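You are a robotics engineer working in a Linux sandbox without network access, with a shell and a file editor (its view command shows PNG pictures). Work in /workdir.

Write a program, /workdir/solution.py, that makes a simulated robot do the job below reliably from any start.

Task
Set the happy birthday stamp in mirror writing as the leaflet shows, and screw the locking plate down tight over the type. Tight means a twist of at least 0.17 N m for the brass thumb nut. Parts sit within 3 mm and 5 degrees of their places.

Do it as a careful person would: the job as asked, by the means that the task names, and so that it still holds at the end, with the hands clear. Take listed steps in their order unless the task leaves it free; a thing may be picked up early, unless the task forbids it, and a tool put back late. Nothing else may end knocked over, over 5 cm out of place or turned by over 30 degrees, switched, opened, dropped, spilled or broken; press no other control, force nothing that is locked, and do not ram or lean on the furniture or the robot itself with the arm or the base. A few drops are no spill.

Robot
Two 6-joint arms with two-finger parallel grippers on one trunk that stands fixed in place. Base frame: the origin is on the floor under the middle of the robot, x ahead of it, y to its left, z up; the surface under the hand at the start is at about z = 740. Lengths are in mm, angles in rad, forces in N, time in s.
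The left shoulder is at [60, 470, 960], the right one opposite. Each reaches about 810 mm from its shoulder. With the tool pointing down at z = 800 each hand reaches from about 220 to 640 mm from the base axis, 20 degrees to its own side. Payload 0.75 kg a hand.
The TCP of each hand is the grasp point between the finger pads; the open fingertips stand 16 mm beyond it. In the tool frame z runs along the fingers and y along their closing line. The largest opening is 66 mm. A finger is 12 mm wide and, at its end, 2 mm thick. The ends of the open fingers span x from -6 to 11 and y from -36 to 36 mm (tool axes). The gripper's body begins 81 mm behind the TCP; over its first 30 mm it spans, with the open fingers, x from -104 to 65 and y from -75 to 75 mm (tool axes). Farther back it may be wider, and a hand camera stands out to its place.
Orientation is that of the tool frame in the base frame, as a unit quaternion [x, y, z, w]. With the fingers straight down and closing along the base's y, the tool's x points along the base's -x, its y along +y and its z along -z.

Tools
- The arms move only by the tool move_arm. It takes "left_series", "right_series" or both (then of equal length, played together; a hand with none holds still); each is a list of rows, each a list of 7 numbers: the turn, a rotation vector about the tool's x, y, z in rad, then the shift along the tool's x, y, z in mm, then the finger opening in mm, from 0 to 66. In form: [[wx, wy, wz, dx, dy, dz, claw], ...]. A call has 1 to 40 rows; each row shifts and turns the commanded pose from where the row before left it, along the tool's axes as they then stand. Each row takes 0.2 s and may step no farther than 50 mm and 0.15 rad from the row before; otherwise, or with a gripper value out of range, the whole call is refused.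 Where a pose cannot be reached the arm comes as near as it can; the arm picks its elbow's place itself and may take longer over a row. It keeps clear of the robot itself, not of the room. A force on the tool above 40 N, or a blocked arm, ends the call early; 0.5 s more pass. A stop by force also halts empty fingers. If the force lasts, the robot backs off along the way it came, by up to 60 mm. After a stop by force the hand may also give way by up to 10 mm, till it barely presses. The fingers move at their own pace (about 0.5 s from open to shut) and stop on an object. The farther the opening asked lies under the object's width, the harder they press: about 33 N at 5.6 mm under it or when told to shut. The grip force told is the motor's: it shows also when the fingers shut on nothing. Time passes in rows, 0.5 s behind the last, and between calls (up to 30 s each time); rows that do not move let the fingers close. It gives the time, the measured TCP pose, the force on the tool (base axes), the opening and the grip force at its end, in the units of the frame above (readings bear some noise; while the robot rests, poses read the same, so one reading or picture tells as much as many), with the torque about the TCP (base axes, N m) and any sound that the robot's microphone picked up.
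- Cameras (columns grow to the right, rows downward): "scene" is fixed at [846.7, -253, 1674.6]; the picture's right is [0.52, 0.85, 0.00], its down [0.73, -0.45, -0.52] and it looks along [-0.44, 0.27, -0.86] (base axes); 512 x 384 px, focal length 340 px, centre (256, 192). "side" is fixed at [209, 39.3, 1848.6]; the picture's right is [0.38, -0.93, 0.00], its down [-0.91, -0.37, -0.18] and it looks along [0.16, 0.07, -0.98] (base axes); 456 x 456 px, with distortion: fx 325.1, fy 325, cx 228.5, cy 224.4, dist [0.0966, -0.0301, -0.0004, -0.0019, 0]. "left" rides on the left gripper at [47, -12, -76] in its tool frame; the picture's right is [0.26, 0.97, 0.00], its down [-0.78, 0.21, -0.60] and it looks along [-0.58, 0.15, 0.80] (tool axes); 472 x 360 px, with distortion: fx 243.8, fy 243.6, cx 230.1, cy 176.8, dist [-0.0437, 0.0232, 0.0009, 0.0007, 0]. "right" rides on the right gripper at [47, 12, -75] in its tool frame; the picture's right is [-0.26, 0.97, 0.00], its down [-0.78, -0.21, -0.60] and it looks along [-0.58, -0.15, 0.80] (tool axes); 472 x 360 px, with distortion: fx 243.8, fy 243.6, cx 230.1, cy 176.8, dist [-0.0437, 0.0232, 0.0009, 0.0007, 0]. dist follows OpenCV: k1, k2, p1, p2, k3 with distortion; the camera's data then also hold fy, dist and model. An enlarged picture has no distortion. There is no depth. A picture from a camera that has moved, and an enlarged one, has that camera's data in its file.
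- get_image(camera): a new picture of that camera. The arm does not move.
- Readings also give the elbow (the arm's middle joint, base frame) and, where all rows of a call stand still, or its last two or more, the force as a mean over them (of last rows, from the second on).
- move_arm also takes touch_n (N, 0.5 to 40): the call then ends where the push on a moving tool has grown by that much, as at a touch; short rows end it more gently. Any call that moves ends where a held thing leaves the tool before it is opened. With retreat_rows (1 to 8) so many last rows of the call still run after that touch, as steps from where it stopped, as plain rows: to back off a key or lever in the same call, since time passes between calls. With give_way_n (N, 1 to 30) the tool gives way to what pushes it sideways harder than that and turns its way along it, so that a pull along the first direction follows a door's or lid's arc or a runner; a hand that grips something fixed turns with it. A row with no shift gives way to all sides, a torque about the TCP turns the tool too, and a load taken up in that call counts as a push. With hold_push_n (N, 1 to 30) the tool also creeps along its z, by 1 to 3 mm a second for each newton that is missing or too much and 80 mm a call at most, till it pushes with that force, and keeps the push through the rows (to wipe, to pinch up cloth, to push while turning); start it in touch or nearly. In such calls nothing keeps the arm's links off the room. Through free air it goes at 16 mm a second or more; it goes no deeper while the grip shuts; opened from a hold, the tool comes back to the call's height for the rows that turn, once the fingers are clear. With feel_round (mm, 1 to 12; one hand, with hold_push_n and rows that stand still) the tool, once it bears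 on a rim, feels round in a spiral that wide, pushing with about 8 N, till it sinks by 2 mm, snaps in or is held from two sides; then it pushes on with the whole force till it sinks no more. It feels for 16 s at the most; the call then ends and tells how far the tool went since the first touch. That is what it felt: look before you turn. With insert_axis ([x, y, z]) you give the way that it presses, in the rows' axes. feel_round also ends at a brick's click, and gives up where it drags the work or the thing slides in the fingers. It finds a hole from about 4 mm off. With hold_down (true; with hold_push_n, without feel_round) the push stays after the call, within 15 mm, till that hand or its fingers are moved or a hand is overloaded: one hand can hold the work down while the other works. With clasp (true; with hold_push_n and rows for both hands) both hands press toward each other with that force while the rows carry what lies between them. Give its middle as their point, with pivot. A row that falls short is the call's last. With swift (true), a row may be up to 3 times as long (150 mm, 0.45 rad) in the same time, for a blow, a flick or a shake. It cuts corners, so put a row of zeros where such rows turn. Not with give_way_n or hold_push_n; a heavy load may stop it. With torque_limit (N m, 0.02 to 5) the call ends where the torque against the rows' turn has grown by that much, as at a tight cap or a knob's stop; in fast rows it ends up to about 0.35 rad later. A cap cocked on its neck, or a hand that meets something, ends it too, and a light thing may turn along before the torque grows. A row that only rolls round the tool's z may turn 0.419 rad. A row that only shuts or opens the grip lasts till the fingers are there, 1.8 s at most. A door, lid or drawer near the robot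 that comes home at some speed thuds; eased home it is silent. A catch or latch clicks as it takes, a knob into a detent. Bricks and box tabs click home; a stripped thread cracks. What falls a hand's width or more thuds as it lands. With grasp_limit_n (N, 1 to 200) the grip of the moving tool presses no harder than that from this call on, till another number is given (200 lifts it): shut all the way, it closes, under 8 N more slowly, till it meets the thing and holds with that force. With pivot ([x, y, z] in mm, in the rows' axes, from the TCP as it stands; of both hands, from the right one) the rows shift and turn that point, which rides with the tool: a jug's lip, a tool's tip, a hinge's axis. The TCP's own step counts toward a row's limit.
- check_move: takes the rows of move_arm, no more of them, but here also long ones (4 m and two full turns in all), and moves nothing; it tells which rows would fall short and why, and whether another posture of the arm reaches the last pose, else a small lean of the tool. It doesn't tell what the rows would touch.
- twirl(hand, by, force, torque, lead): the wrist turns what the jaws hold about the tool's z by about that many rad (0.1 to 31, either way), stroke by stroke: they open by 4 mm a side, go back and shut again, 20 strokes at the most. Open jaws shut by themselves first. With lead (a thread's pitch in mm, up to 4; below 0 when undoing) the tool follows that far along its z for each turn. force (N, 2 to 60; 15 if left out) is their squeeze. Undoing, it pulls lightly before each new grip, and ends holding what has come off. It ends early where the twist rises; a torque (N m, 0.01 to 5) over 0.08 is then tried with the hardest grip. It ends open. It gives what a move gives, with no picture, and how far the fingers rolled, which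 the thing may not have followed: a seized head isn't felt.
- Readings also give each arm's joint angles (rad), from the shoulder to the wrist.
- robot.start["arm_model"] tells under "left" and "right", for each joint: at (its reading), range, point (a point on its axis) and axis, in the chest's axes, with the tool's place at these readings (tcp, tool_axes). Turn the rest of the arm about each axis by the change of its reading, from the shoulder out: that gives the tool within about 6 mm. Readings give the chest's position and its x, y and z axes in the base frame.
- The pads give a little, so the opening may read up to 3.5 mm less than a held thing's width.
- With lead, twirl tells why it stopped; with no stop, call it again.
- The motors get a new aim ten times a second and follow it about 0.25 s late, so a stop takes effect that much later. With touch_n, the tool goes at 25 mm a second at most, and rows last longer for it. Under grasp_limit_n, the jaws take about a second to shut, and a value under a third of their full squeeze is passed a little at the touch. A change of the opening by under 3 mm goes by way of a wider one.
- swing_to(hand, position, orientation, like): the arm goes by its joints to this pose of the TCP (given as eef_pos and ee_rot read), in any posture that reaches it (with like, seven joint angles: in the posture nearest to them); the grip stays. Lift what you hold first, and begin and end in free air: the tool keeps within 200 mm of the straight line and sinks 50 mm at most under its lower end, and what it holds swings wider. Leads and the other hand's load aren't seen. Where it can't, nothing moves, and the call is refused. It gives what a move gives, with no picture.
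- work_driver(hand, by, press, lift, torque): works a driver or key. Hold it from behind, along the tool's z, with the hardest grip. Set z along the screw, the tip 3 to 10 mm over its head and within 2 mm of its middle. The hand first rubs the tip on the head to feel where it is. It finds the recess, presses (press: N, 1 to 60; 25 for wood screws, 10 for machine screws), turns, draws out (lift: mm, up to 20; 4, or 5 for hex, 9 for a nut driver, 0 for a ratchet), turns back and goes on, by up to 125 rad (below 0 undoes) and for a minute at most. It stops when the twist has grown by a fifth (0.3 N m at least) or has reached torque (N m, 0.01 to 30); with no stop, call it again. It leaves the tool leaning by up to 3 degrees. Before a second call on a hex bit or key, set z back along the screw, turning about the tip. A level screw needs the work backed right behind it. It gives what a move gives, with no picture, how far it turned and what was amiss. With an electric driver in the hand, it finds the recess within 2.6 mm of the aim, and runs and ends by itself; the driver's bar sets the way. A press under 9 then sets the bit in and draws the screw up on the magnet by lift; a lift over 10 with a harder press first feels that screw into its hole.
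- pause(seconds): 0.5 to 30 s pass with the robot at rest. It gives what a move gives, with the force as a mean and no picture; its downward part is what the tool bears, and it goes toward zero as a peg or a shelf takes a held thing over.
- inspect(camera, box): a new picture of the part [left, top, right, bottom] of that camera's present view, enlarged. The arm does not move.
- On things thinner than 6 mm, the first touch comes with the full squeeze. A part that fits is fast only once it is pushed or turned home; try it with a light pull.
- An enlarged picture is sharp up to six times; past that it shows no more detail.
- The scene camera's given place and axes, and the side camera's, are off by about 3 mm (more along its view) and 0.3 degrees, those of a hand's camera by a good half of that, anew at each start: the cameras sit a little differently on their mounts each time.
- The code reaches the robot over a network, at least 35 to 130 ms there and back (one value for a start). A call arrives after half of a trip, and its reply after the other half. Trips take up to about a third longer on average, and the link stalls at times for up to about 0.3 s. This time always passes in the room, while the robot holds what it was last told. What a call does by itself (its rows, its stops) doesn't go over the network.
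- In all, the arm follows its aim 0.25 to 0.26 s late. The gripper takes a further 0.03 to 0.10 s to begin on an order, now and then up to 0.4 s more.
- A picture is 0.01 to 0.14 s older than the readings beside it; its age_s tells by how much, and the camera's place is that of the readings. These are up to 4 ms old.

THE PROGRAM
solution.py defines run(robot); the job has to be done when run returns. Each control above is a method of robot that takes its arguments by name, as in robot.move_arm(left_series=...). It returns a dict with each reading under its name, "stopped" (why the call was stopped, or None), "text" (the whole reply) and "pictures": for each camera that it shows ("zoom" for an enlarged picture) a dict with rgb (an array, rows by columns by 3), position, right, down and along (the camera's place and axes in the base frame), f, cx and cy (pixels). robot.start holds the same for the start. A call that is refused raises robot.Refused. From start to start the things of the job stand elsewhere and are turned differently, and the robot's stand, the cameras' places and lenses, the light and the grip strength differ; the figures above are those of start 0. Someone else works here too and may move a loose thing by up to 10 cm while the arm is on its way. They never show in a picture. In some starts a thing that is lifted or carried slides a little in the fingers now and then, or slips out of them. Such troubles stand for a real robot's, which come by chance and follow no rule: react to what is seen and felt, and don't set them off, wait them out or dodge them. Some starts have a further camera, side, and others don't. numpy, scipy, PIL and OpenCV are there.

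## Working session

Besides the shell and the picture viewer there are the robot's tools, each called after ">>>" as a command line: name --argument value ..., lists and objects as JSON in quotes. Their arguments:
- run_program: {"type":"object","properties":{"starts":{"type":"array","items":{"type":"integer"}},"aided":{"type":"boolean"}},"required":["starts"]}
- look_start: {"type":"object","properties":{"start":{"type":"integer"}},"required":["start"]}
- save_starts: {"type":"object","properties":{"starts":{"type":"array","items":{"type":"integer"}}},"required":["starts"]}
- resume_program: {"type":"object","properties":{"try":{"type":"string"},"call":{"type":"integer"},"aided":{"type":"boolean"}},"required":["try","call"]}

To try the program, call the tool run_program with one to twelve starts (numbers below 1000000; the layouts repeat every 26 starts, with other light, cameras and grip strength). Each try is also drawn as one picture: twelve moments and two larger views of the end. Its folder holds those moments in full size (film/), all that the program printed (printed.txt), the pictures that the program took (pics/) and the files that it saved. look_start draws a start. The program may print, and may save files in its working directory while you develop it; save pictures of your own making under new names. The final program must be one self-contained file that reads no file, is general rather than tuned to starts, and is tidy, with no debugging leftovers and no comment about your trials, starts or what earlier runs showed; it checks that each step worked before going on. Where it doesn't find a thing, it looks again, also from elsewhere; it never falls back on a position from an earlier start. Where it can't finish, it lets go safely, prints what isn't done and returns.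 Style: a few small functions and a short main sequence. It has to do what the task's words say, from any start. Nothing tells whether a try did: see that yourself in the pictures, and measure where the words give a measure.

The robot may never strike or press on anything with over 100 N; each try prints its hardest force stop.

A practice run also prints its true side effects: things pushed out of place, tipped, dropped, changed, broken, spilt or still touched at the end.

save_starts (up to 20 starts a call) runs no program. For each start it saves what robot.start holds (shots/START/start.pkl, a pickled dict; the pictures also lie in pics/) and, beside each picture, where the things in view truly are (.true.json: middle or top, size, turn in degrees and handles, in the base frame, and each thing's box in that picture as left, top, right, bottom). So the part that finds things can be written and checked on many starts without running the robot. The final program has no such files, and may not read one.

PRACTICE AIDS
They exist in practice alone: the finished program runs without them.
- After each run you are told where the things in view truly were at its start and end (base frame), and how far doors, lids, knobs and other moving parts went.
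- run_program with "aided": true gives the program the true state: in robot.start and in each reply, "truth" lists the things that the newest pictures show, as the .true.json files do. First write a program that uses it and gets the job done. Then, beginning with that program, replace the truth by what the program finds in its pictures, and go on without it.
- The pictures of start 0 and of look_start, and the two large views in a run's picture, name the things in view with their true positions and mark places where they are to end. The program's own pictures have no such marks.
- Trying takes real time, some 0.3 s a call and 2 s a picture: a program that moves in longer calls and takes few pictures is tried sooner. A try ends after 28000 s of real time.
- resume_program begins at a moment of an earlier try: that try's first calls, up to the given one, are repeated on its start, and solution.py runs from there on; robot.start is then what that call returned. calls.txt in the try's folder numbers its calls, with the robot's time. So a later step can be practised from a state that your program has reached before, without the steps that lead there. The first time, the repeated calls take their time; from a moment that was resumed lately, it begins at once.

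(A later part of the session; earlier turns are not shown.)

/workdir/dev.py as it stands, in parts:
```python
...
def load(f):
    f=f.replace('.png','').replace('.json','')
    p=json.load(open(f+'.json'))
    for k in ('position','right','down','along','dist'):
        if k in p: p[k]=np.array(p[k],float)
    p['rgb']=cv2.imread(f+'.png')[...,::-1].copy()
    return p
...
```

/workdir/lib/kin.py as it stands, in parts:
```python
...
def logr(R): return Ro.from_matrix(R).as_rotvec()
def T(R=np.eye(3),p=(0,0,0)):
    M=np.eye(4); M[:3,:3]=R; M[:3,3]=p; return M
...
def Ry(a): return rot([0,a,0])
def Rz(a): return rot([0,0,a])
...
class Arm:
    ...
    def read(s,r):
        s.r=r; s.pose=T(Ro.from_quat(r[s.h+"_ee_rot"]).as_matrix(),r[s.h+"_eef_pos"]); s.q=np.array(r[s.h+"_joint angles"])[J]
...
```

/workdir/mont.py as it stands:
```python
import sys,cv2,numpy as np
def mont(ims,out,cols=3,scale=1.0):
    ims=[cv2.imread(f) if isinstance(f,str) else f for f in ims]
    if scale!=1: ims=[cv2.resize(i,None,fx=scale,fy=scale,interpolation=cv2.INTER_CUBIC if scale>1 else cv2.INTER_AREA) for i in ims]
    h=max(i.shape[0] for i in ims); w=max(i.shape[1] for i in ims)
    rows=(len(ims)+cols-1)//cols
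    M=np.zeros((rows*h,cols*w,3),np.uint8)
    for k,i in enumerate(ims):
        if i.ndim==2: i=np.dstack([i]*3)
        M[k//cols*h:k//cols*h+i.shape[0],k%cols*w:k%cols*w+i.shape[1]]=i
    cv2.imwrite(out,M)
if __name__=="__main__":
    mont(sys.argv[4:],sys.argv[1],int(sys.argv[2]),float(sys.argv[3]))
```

>>> run_program --starts '[0,1]'

```text
start 0: the program ran to its end; ended at 199 s after 59 calls; force stops 0; side effects: none; picture: runs/010_start0/film.png
truly, at the start (base frame, mm): greeting stamp holder middle [410.0, -15.0, 768.0], turned -90.0 degrees; leaf type middle [345.0, 86.0, 766.0], turned -137.0 degrees; flower type middle [418.0, 324.0, 766.0], turned 56.0 degrees; letter h type middle [508.0, 321.0, 766.0], turned 2.0 degrees; letter a type middle [450.0, 377.0, 757.0], turned 92.0 degrees; letter p type middle [286.0, -76.0, 766.0], turned 42.0 degrees; letter p type middle [339.0, -137.0, 766.0], turned 25.0 degrees; letter y type middle [323.0, -293.0, 766.0], turned -84.0 degrees; flower type middle [400.0, 162.0, 766.0], turned 42.0 degrees; leaf type middle [628.0, 224.0, 755.0], turned -82.0 degrees; letter b type middle [504.0, -262.0, 766.0], turned 144.0 degrees; letter i type middle [481.0, -119.0, 766.0], turned -117.0 degrees; letter r type middle [250.0, 247.0, 757.0], turned 103.0 degrees; letter t type middle [497.0, 137.0, 766.0], turned 172.0 degrees; letter h type middle [281.0, -127.0, 766.0], turned 63.0 degrees; letter d type middle [284.0, 67.0, 766.0], turned 171.0 degrees
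truly, at the end (base frame, mm): greeting stamp holder middle [410.0, -15.0, 768.0], turned -90.0 degrees; leaf type middle [345.0, 86.0, 766.0], turned -137.0 degrees; flower type middle [418.0, 324.0, 766.0], turned 56.0 degrees; letter h type middle [508.0, 321.0, 766.0], turned 2.0 degrees; letter a type middle [450.0, 377.0, 757.0], turned 92.0 degrees; letter p type middle [286.0, -76.0, 766.0], turned 42.0 degrees; letter p type middle [339.0, -137.0, 766.0], turned 25.0 degrees; letter y type middle [323.0, -293.0, 766.0], turned -84.0 degrees; flower type middle [400.0, 162.0, 766.0], turned 42.0 degrees; leaf type middle [628.0, 224.0, 755.0], turned -82.0 degrees; letter b type middle [504.0, -262.0, 766.0], turned 144.0 degrees; letter i type middle [481.0, -119.0, 766.0], turned -117.0 degrees; letter r type middle [250.0, 247.0, 757.0], turned 103.0 degrees; letter t type middle [497.0, 137.0, 766.0], turned 172.0 degrees; letter h type middle [281.0, -127.0, 766.0], turned 63.0 degrees; letter d type middle [284.0, 67.0, 766.0], turned 171.0 degrees
[ 0.88  0.78  1.15  0.1   1.11 -0.73]
[[-440.    -82.69 -191.98 -133.57 -132.97   -0.01]
 [ 340.   -100.31 -232.91  117.98 -147.63   -0.01]
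 [   0.   -555.78 -302.74   16.42  -20.63   -0.  ]
 [   0.     -0.77   -0.77    0.6    -0.75    0.  ]
 [   0.      0.64    0.64    0.72    0.66    0.14]
 [   1.      0.      0.     -0.35    0.09   -0.99]]
plain1 [-1.02 -1.82 -4.97 -0.78  0.44 -0.09] [2.23 1.67 0.74 0.07 0.08 0.4 ] q [ 0.4 10.2 -2.9 -3.5  7.8  3.9] [5.1 2.6 4.7 1.5 2.3 3.9]
joint1 [-2.46 -0.21 -5.7  -0.46  0.39  0.44] [0.67 0.74 0.74 0.14 0.12 0.05] q [ 3.   9.7  1.1  0.7  0.2 -5.1] [1.6 3.6 5.  2.3 3.5 2.7]
joint5 [-3.43  0.29 -7.4  -0.69  0.49  0.67] [0.85 0.72 1.61 0.21 0.11 0.09] q [ 5.2 14.3 -2.  -0.6  2.9 -6. ] [2.  3.5 5.9 2.7 4.4 2.3]
jointease [-3.39 -0.16 -7.66 -0.58  0.49  0.59] [0.33 0.54 0.63 0.12 0.09 0.11] q [ 4.2 12.5  2.5  0.9 -1.1 -6.6] [0.7 1.1 1.5 2.4 1.8 2.8]
dith1 [ -3.49  -5.7  -15.1   -1.63   1.05   0.13] [0.96 1.11 1.77 0.22 0.22 0.09] q [-0.3 21.3 10.9 -4.2  1.5 -1. ] [0.8 2.7 5.  1.8 2.4 2. ]
dith2 [ -3.38  -6.16 -17.85  -1.74   1.24   0.08] [0.83 0.89 2.1  0.23 0.27 0.05] q [-1.5 26.9 10.  -2.8  0.5 -1.9] [0.8 4.6 4.2 1.5 5.  1.3]
dithfine [ -2.89  -6.15 -15.75  -1.47   1.18  -0.08] [0.75 0.99 0.88 0.14 0.14 0.09] q [-2.9 21.9 12.5 -0.3 -1.3 -1.6] [1.2 2.2 3.9 1.2 1.6 1.4]
creep [0.2 0.3 0.5]

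start 1: the program ran to its end; ended at 198 s after 59 calls; force stops 0; side effects: none; picture: runs/010_start1/film.png
truly, at the start (base frame, mm): greeting stamp holder middle [510.0, 35.0, 768.0], turned -90.0 degrees; leaf type middle [623.0, 234.0, 766.0], turned 100.0 degrees; flower type middle [640.0, 299.0, 766.0], turned -125.0 degrees; letter h type middle [581.0, 172.0, 766.0], turned -47.0 degrees; letter a type middle [520.0, 199.0, 766.0], turned 73.0 degrees; letter p type middle [422.0, 117.0, 766.0], turned 57.0 degrees; letter p type middle [356.0, 136.0, 757.0], turned -178.0 degrees; letter y type middle [421.0, 78.0, 766.0], turned -133.0 degrees; flower type middle [587.0, 275.0, 766.0], turned -27.0 degrees; leaf type middle [583.0, -27.0, 766.0], turned 102.0 degrees; letter b type middle [611.0, -349.0, 757.0], turned 178.0 degrees; letter i type middle [639.0, -238.0, 766.0], turned -131.0 degrees; letter r type middle [458.0, 436.0, 757.0], turned -43.0 degrees; letter t type middle [400.0, -232.0, 766.0], turned -40.0 degrees; letter h type middle [429.0, -114.0, 766.0], turned 119.0 degrees; letter d type middle [725.0, 298.0, 747.0], turned 38.0 degrees
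truly, at the end (base frame, mm): greeting stamp holder middle [510.0, 35.0, 768.0], turned -90.0 degrees; leaf type middle [623.0, 234.0, 766.0], turned 100.0 degrees; flower type middle [640.0, 299.0, 766.0], turned -125.0 degrees; letter h type middle [581.0, 172.0, 766.0], turned -47.0 degrees; letter a type middle [520.0, 199.0, 766.0], turned 73.0 degrees; letter p type middle [422.0, 117.0, 766.0], turned 57.0 degrees; letter p type middle [356.0, 136.0, 757.0], turned -178.0 degrees; letter y type middle [421.0, 78.0, 766.0], turned -133.0 degrees; flower type middle [587.0, 275.0, 766.0], turned -27.0 degrees; leaf type middle [583.0, -27.0, 766.0], turned 102.0 degrees; letter b type middle [611.0, -349.0, 757.0], turned 178.0 degrees; letter i type middle [639.0, -238.0, 766.0], turned -131.0 degrees; letter r type middle [458.0, 436.0, 757.0], turned -43.0 degrees; letter t type middle [400.0, -232.0, 766.0], turned -40.0 degrees; letter h type middle [429.0, -114.0, 766.0], turned 119.0 degrees; letter d type middle [725.0, 298.0, 747.0], turned 38.0 degrees
[ 0.88  0.78  1.15  0.1   1.11 -0.73]
[[-440.    -82.72 -192.1  -133.45 -133.02    0.11]
 [ 340.   -100.29 -232.91  118.02 -147.56   -0.04]
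 [   0.   -555.78 -302.87   16.57  -20.73   -0.01]
 [   0.     -0.77   -0.77    0.6    -0.75    0.  ]
 [   0.      0.64    0.64    0.72    0.66    0.14]
 [   1.      0.      0.     -0.35    0.09   -0.99]]
plain1 [-1.64 -2.31 -5.17 -0.75  0.5  -0.04] [2.26 1.65 0.51 0.14 0.12 0.33] q [ 0.3  7.9  2.1 -2.2  5.5  2.2] [5.  4.2 7.8 2.5 5.8 2.4]
joint1 [-2.69 -0.28 -6.89 -0.45  0.46  0.47] [0.78 0.93 1.61 0.14 0.14 0.12] q [ 2.8 11.2  2.6  2.1 -2.  -6.4] [0.8 3.4 6.9 2.5 4.1 3. ]
joint5 [-3.49  0.52 -6.65 -0.57  0.48  0.67] [0.75 0.63 1.51 0.1  0.08 0.09] q [ 5.2 12.6 -1.3  0.7  2.3 -6.6] [1.3 1.2 4.7 1.6 4.1 2.6]
jointease [-3.75  0.38 -8.32 -0.58  0.45  0.61] [0.84 0.4  1.17 0.12 0.1  0.08] q [ 5.6 13.9  2.3  0.3 -2.8 -5.4] [1.8 1.8 3.5 2.2 2.9 2.4]
dith1 [ -3.67  -4.8  -16.15  -1.43   1.05   0.11] [0.38 0.4  1.42 0.1  0.09 0.12] q [ 0.1 23.2 11.4 -1.5 -3.5 -1.6] [0.9 2.8 3.  1.2 4.  1.8]
dith2 [ -3.21  -5.08 -17.3   -1.46   1.18   0.03] [0.82 0.77 1.49 0.13 0.12 0.07] q [-1.3 26.3  9.4 -0.1 -2.9 -2.1] [1.6 3.4 2.7 1.1 3.3 1.6]
dithfine [ -2.05  -7.08 -18.05  -1.48   1.17  -0.12] [0.72 0.8  1.8  0.23 0.16 0.06] q [-5.2 24.7 15.3 -0.2 -6.7 -3.7] [1.  3.6 4.2 1.6 3.8 1.6]
creep [-0.3 -0.1  0.2]
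```

```bash
cd /workdir
python - <<'E'
from dev import *
from kin import *
st=pickle.load(open('shots/0/start.pkl','rb'))
for h in('left','right'):
    for k,v in st['arm_model'][h].items(): print(h,k,np.array(v).round(3).tolist())
for s in range(20):
    st=pickle.load(open(f'shots/{s}/start.pkl','rb'))
    t=[x for f in glob.glob(f'shots/{s}/pics/*.true.json') for x in json.load(open(f))['things'] if 'holder' in x['name']][0]
    c=np.array(t['centre']); a=np.radians(t['yaw']); d=112*np.array([np.cos(a),np.sin(a),0])
    r=[min(np.hypot(*(p[:2]-[60,y])) for y in(470,-470)) for p in(c+d,c-d)]
    print(s,c,t['yaw'],np.round(r),np.array(st['arm_model']['left']['point'][1]),np.array(st['arm_model']['right']['point'][1]),st['chest position'])
E
```

```text
left at [0.871, 0.096, 0.0, 1.45, 0.0, 1.616, 0.867]
left range [[-3.054, 3.054], [-1.815, 1.222], [0.0, 0.0], [0.035, 3.107], [-3.054, 3.054], [-1.833, 2.199], [-3.054, 3.054]]
left point [[60.0, 470.0, -48.0], [60.0, 470.0, 0.0], [60.0, 470.0, 0.0], [116.7, 402.7, 292.9], [245.5, 249.8, 298.0], [309.9, 173.3, 300.5], [308.5, 174.9, 195.8]]
left axis [[0.0, 0.0, -1.0], [0.765, 0.644, 0.0], [0.0, 0.0, 0.0], [0.765, 0.644, 0.0], [-0.644, 0.764, -0.025], [0.765, 0.644, -0.0], [0.013, -0.015, 1.0]]Traceback (most recent call last):
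  File "<stdin>", line 5, in <module>
numpy._core._exceptions._UFuncOutputCastingError: Cannot cast ufunc 'multiply' output from dtype('float64') to dtype('bool') with casting rule 'same_kind'
```

```bash
cd /workdir; python - <<'E'
from dev import *
from kin import *
st=pickle.load(open('shots/0/start.pkl','rb'))
for h in('left','right'):
    print(h,st['arm_model'][h])
for s in range(20):
    st=pickle.load(open(f'shots/{s}/start.pkl','rb'))
    t=[x for f in glob.glob(f'shots/{s}/pics/*.true.json') for x in json.load(open(f))['things'] if 'holder' in x['name']][0]
    c=np.array(t['centre']); a=np.radians(t['yaw']); d=112*np.array([np.cos(a),np.sin(a),0])
    r=[min(np.hypot(*(p[:2]-[60,y])) for y in(470,-470)) for p in(c+d,c-d)]
    print(s,c,t['yaw'],np.round(r),np.array(st['arm_model']['left']['point'][1]),np.array(st['arm_model']['right']['point'][1]),st['chest position'])
E
```

```text
left {'at': [0.87074, 0.09599, 0.0, 1.4495, 0.00035, 1.61617, 0.86691], 'range': [[-3.05433, 3.05433], [-1.81514, 1.22173], [0.0, 0.0], [0.03491, 3.10669], [-3.05433, 3.05433], [-1.8326, 2.19911], [-3.05433, 3.05433]], 'point': [[60.0, 470.0, -48.0], [60.0, 470.0, 0.0], [60.0, 470.0, 0.0], [116.7, 402.7, 292.9], [245.5, 249.8, 298.0], [309.9, 173.3, 300.5], [308.5, 174.9, 195.8]], 'axis': [[0.0, 0.0, -1.0], [0.7648, 0.6443, 0.0], [0.0, 0.0, 0.0], [0.7648, 0.6443, 0.0], [-0.6441, 0.7645, -0.0254], [0.7648, 0.6443, -0.0003], [0.0131, -0.0151, 0.9998]], 'slides': [False, False, False, False, False, False, False], 'tcp': [307.4, 176.3, 100.8], 'tool_axes': [[-0.9999, 0.003, 0.0124], [0.0032, 0.9999, 0.015], [-0.0123, 0.0151, -0.9998]]}
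right {'at': [0.96464, 0.56077, 0.0, 1.08874, 0.00035, 1.51529, 0.95853], 'range': [[-3.05433, 3.05433], [-1.81514, 1.22173], [0.0, 0.0], [0.03491, 3.10669], [-3.05433, 3.05433], [-1.8326, 2.19911], [-3.05433, 3.05433]], 'point': [[60.0, -470.0, -48.1], [60.0, -470.0, 0.0], [60.0, -470.0, 0.0], [179.6, -297.4, 222.4], [293.2, -133.5, 206.6], [350.0, -51.6, 198.8], [348.6, -53.6, 94.0]], 'axis': [[0.0, 0.0, 1.0], [-0.8219, 0.5696, 0.0], [0.0, 0.0, 0.0], [-0.8219, 0.5696, 0.0], [0.5679, 0.8193, -0.0787], [-0.8219, 0.5697, 0.0004], [-0.0136, -0.0189, -0.9997]], 'slides': [False, False, False, False, False, False, False], 'tcp': [347.3, -55.4, -0.9], 'tool_axes': [[-0.9999, -0.0052, 0.0129], [-0.0054, 0.9998, -0.0188], [-0.0128, -0.0189, -0.9997]]}
0 [410. -15. 768.] -90.0 [490. 511.] [ 60. 470.   0.] [  60. -470.    0.] [0.1, 0.1, 959.9]
1 [510.  35. 768.] -90.0 [597. 554.] [ 60. 470.   0.] [  60. -470.    0.] [0.0, -0.1, 960.1]
2 [460.  35. 768.] -90.0 [561. 514.] [ 60. 470.   0.] [  60. -470.    0.] [0.1, 0.1, 960.0]
3 [460.  35. 768.] -90.0 [561. 514.] [ 60. 470.   0.] [  60. -470.    0.] [0.1, 0.1, 959.9]
4 [460.  35. 768.] -90.0 [561. 514.] [ 60. 470.   0.] [  60. -470.    0.] [0.0, -0.0, 959.9]
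5 [410. -15. 768.] -90.0 [490. 511.] [ 60. 470.   0.] [  60. -470.    0.] [0.1, -0.1, 959.9]
6 [460.  35. 768.] -90.0 [561. 514.] [ 60. 470.   0.] [  60. -470.    0.] [0.1, 0.2, 960.0]
7 [397. -36. 768.] -101.0 [452. 534.] [ 60. 470.   0.] [  60. -470.    0.] [-0.0, 0.0, 960.0]
8 [460. -15. 768.] -90.0 [527. 547.] [ 60. 470.   0.] [  60. -470.    0.] [-0.1, 0.2, 960.1]
9 [422.   3. 768.] 92.0 [504. 514.] [ 60. 470.   0.] [  60. -470.    0.] [-0.0, -0.1, 960.1]
10 [460. -15. 768.] -90.0 [527. 547.] [ 60. 470.   0.] [  60. -470.    0.] [0.1, 0.1, 960.1]
11 [445.  13. 768.] -90.0 [535. 517.] [ 60. 470.   0.] [  60. -470.    0.] [0.1, -0.1, 960.0]
12 [416. -36. 768.] -40.0 [571. 511.] [ 60. 470.   0.] [  60. -470.    0.] [-0.1, 0.0, 959.8]
13 [460. -15. 768.] -90.0 [527. 547.] [ 60. 470.   0.] [  60. -470.    0.] [0.1, -0.0, 960.0]
14 [460. -15. 768.] -90.0 [527. 547.] [ 60. 470.   0.] [  60. -470.    0.] [0.0, -0.2, 960.0]
15 [482. 100. 768.] 88.0 [498. 620.] [ 60. 470.   0.] [  60. -470.    0.] [0.1, 0.1, 960.2]
16 [410. -15. 768.] -90.0 [490. 511.] [ 60. 470.   0.] [  60. -470.    0.] [-0.1, -0.2, 960.1]
17 [460.  85. 768.] -90.0 [597. 484.] [ 60. 470.   0.] [  60. -470.    0.] [-0.1, -0.0, 960.0]
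18 [460.  35. 768.] -90.0 [561. 514.] [ 60. 470.   0.] [  60. -470.    0.] [0.0, -0.1, 960.1]
19 [460.  85. 768.] -90.0 [597. 484.] [ 60. 470.   0.] [  60. -470.    0.] [0.0, -0.1, 960.0]
```

```bash
cd /workdir; cat > an11.py <<'E'
from dev import *
from kin import *
from scipy.optimize import least_squares
D=[d for s in(0,26) for d in pickle.load(open(f'runs/008_start{s}/data.pkl','rb'))]
def fk(h,q,p):
    s=1 if h=='right' else -1; a=q*[s,1,1,s,1,s]
    A=Rz(a[0])@Ry(a[1]); B=A@Ry(a[2]); R=B@Rz(a[3])@Ry(a[4])@Rz(a[5])
    return T(R,np.array([60,-470*s,960])+A@[p[0],0,p[1]]+B@[0,0,p[2]]+R@[p[4],0,p[3]])
def res(p):
    r=[]
    for h,G,x,_ in D:
        M=fk(h,np.array(x[h+'_joint angles'])[J],p); r.append(np.r_[M[:3,3]-x[h+'_eef_pos'],1e3*logr(M[:3,:3].T@Ro.from_quat(x[h+'_ee_rot']).as_matrix())])
    return np.array(r)
r=least_squares(lambda p:res(p).ravel(),[60,300,300,200,0.]); print(r.x,res(r.x).mean(0),res(r.x).std(0))
print(D[0][2])
st=pickle.load(open('shots/0/start.pkl','rb'))
for h in('left','right'):
    m=st['arm_model'][h]; print(fk(h,np.array(m['at'])[J],r.x)[:3,3],m['tcp'],st[h+'_eef_pos'],st[h+'_joint angles'])
E
python an11.py
```

```text
[ 59.41 299.97 300.14 199.7   -0.05] [-0.01  0.04  0.    0.16 -0.82  0.1 ] [0.28 0.26 0.32 1.02 1.07 1.54]
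{'right_eef_pos': [416.3, -76.7, 893.1], 'right_ee_rot': [0.989, -0.038, -0.108, -0.091], 'right_contact_force': [-0.8, -0.7, 0.5], 'right_mean force': [-0.79, -0.82, 0.28], 'right_wrist_torque': [-0.05, 0.02, -0.05], 'right_finger_gap': 66.0, 'right_grip_force': 0.1, 'right_joint angles': [0.73, 0.709, 0.0, 1.079, 0.288, 1.389, -2.391], 'right_elbow': [238.0, -309.0, 1146.9], "right joints allow a turn about the tool's z of": [5.411, -0.524]}
[ 307.35  176.32 1060.83] [307.4, 176.3, 100.8] [307.1, 176.3, 1060.8] [0.871, 0.096, 0.0, 1.449, 0.0, 1.616, 0.867]
[347.37 -55.4  959.19] [347.3, -55.4, -0.9] [347.5, -55.3, 959.0] [0.965, 0.56, 0.0, 1.089, 0.0, 1.515, 0.958]
```

```bash
cd /workdir; mkdir -p src; cat > src/a_geom.py <<'E'
import itertools

import cv2
import numpy as np
from scipy.optimize import least_squares

X, Y, Z = np.eye(3)
DOWN = np.diag([-1.0, 1.0, -1.0])
rad, norm = np.radians, np.linalg.norm


# ---------------------------------------------------------------- poses (4 x 4, mm)

def rot(vector):
    return cv2.Rodrigues(np.asarray(vector, float))[0]


def frame(turn=np.eye(3), place=(0, 0, 0)):
    pose = np.eye(4)
    pose[:3, :3], pose[:3, 3] = turn, place
    return pose


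def shift(*place):
    return frame(place=place)


def spin(vector):
    return frame(rot(vector))


def inv(pose):
    return frame(pose[:3, :3].T, -pose[:3, :3].T @ pose[:3, 3])


def apply(pose, points):
    return np.asarray(points, float) @ pose[:3, :3].T + pose[:3, 3]


def twist(step):
    return frame(rot(step[3:]), step[:3])


def untwist(pose):
    turn = pose[:3, :3]
    sine = (turn - turn.T)[[2, 0, 1], [1, 2, 0]] / 2
    angle = np.arctan2(norm(sine), (np.trace(turn) - 1) / 2)
    vector = sine / np.sinc(angle / np.pi) if angle < 3 else cv2.Rodrigues(turn.copy())[0].ravel()
    return np.r_[pose[:3, 3], vector]


def heading(pose):
    return np.arctan2(pose[1, 0], pose[0, 0])
E
cat > an12.py <<'E'
from dev import *
exec(open('src/a_geom.py').read())
from scipy.spatial.transform import Rotation as Ro
J=[0,1,3,4,5,6]
def chain(q,s):
    R=np.eye(3); p=np.array([60,-470.*s,960]); A=[];P=[]
    for a,ax,l in zip(q,(Z*s,Y,Y,Z*s,Y,Z*s),((0,0,0),(59.55,0,300),(0,0,300),(0,0,0),(0,0,0),(0,0,199.7))):
        A.append(R@ax);P.append(p); R=R@rot(ax*a); p=p+R@l
    return frame(R,p),np.array(A),np.array(P)
def ik(G,s):
    w=G[:3,3]-199.7*G[:3,2]-[60,-470*s,960]; a0=np.arctan2(w[1],w[0]); d=norm(w); L=np.hypot(59.55,300)
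    e=np.arccos((d*d-L*L-300**2)/(2*L*300)); u=np.arctan2(np.hypot(*w[:2]),w[2])-np.arctan2(300*np.sin(e),L+300*np.cos(e)); k=np.arctan2(59.55,300)
    W=(rot(Z*a0)@rot(Y*(u+e))).T@G[:3,:3]
    return np.array([a0*s,u-k,e+k,s*np.arctan2(W[1,2],W[0,2]),np.arccos(W[2,2]),s*np.arctan2(W[2,1],-W[2,0])])
for st in(0,26,52,78):
  D=pickle.load(open(f'runs/008_start{st}/data.pkl','rb'))
  for h,s in(('right',1),('left',-1)):
    d=[x for x in D if x[0]==h]; q=np.array([np.array(x[2][h+'_joint angles'])[J] for x in d]); c=np.array([ik(x[1],s) for x in d])
    g=[]
    for a in q:
        M,A,P=chain(a,s); g.append(np.cross(A,M[:3,3]-110*M[:3,2]-P)[:,2])
    g=np.array(g)[1:]; e=((q-c+np.pi)%(2*np.pi)-np.pi)[1:]*1e3; dr=np.sign(np.diff(q,axis=0)); out=[]
    for j in range(6):
        ok=(abs(np.diff(q,axis=0)[:,j])>.02)&(abs(e[:,j])<80); A=np.c_[g[:,j]/100,dr[:,j]][ok]; x=np.linalg.lstsq(A+1e-9,e[ok,j],rcond=1e-4)[0]
        out.append('%5.1f %5.1f ~%3.1f'%(*x,np.std(A@x-e[ok,j])))
    print(st,h[0],' | '.join(out))
E
python an12.py
```

```text
0 r  -0.0  -5.2 ~1.3 |  -4.1 -11.6 ~2.2 |  -2.9  -6.4 ~3.3 | -15.8  -0.1 ~2.9 |  -8.7  -0.2 ~2.4 |   0.0  -6.2 ~4.1
0 l  -0.0  -4.2 ~1.3 |  -4.0 -11.9 ~2.1 |  -3.1  -8.2 ~3.3 | -10.4  -1.9 ~3.0 |  -9.6  -1.7 ~3.3 |   0.0  -7.2 ~3.5
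26 r  -0.0  -5.5 ~1.5 |  -4.0 -11.7 ~2.6 |  -3.4  -6.1 ~4.0 | -11.6  -1.9 ~1.8 |  -5.7  -0.6 ~3.8 |   0.0  -5.3 ~2.8
26 l  -0.0  -3.8 ~1.4 |  -4.1 -11.4 ~2.0 |  -3.1  -7.0 ~2.9 | -15.6  -0.9 ~2.2 |  -3.9  -1.3 ~2.7 |   0.0  -6.8 ~2.2
52 r  -0.0  -5.2 ~1.1 |  -4.1 -11.4 ~2.4 |  -2.8  -5.7 ~4.0 | -15.9  -0.9 ~2.3 |   5.0  -0.8 ~3.6 |   0.0  -6.2 ~2.6
52 l  -0.0  -4.3 ~1.4 |  -4.0 -11.6 ~2.0 |  -3.2  -7.2 ~3.8 | -12.5  -1.5 ~2.7 |  -6.6  -1.7 ~3.5 |  -0.0  -8.7 ~5.0
78 r  -0.0  -5.3 ~1.0 |  -4.2 -11.8 ~2.2 |  -2.7  -6.3 ~3.5 | -11.3  -1.5 ~2.5 | -13.1  -0.5 ~3.5 |   0.0  -5.5 ~2.8
78 l  -0.0  -4.2 ~1.5 |  -4.1 -11.2 ~2.1 |  -2.9  -7.5 ~2.9 | -11.8  -1.6 ~2.7 | -11.5  -1.8 ~3.9 |   0.0  -6.8 ~5.4
```

```bash
cd /workdir
python - <<'E'
from dev import *
ims=[]
for s,i in((0,3),(26,30),(52,10),(78,40)):
    D=pickle.load(open(f'runs/008_start{s}/data.pkl','rb')); ims.append(D[i][3]['rgb'][...,::-1]); print(D[i][3]['f'])
mont(ims,'v/a.png',2,1.5)
E
```

```text
282.9
347.7
280.1
407.3
```

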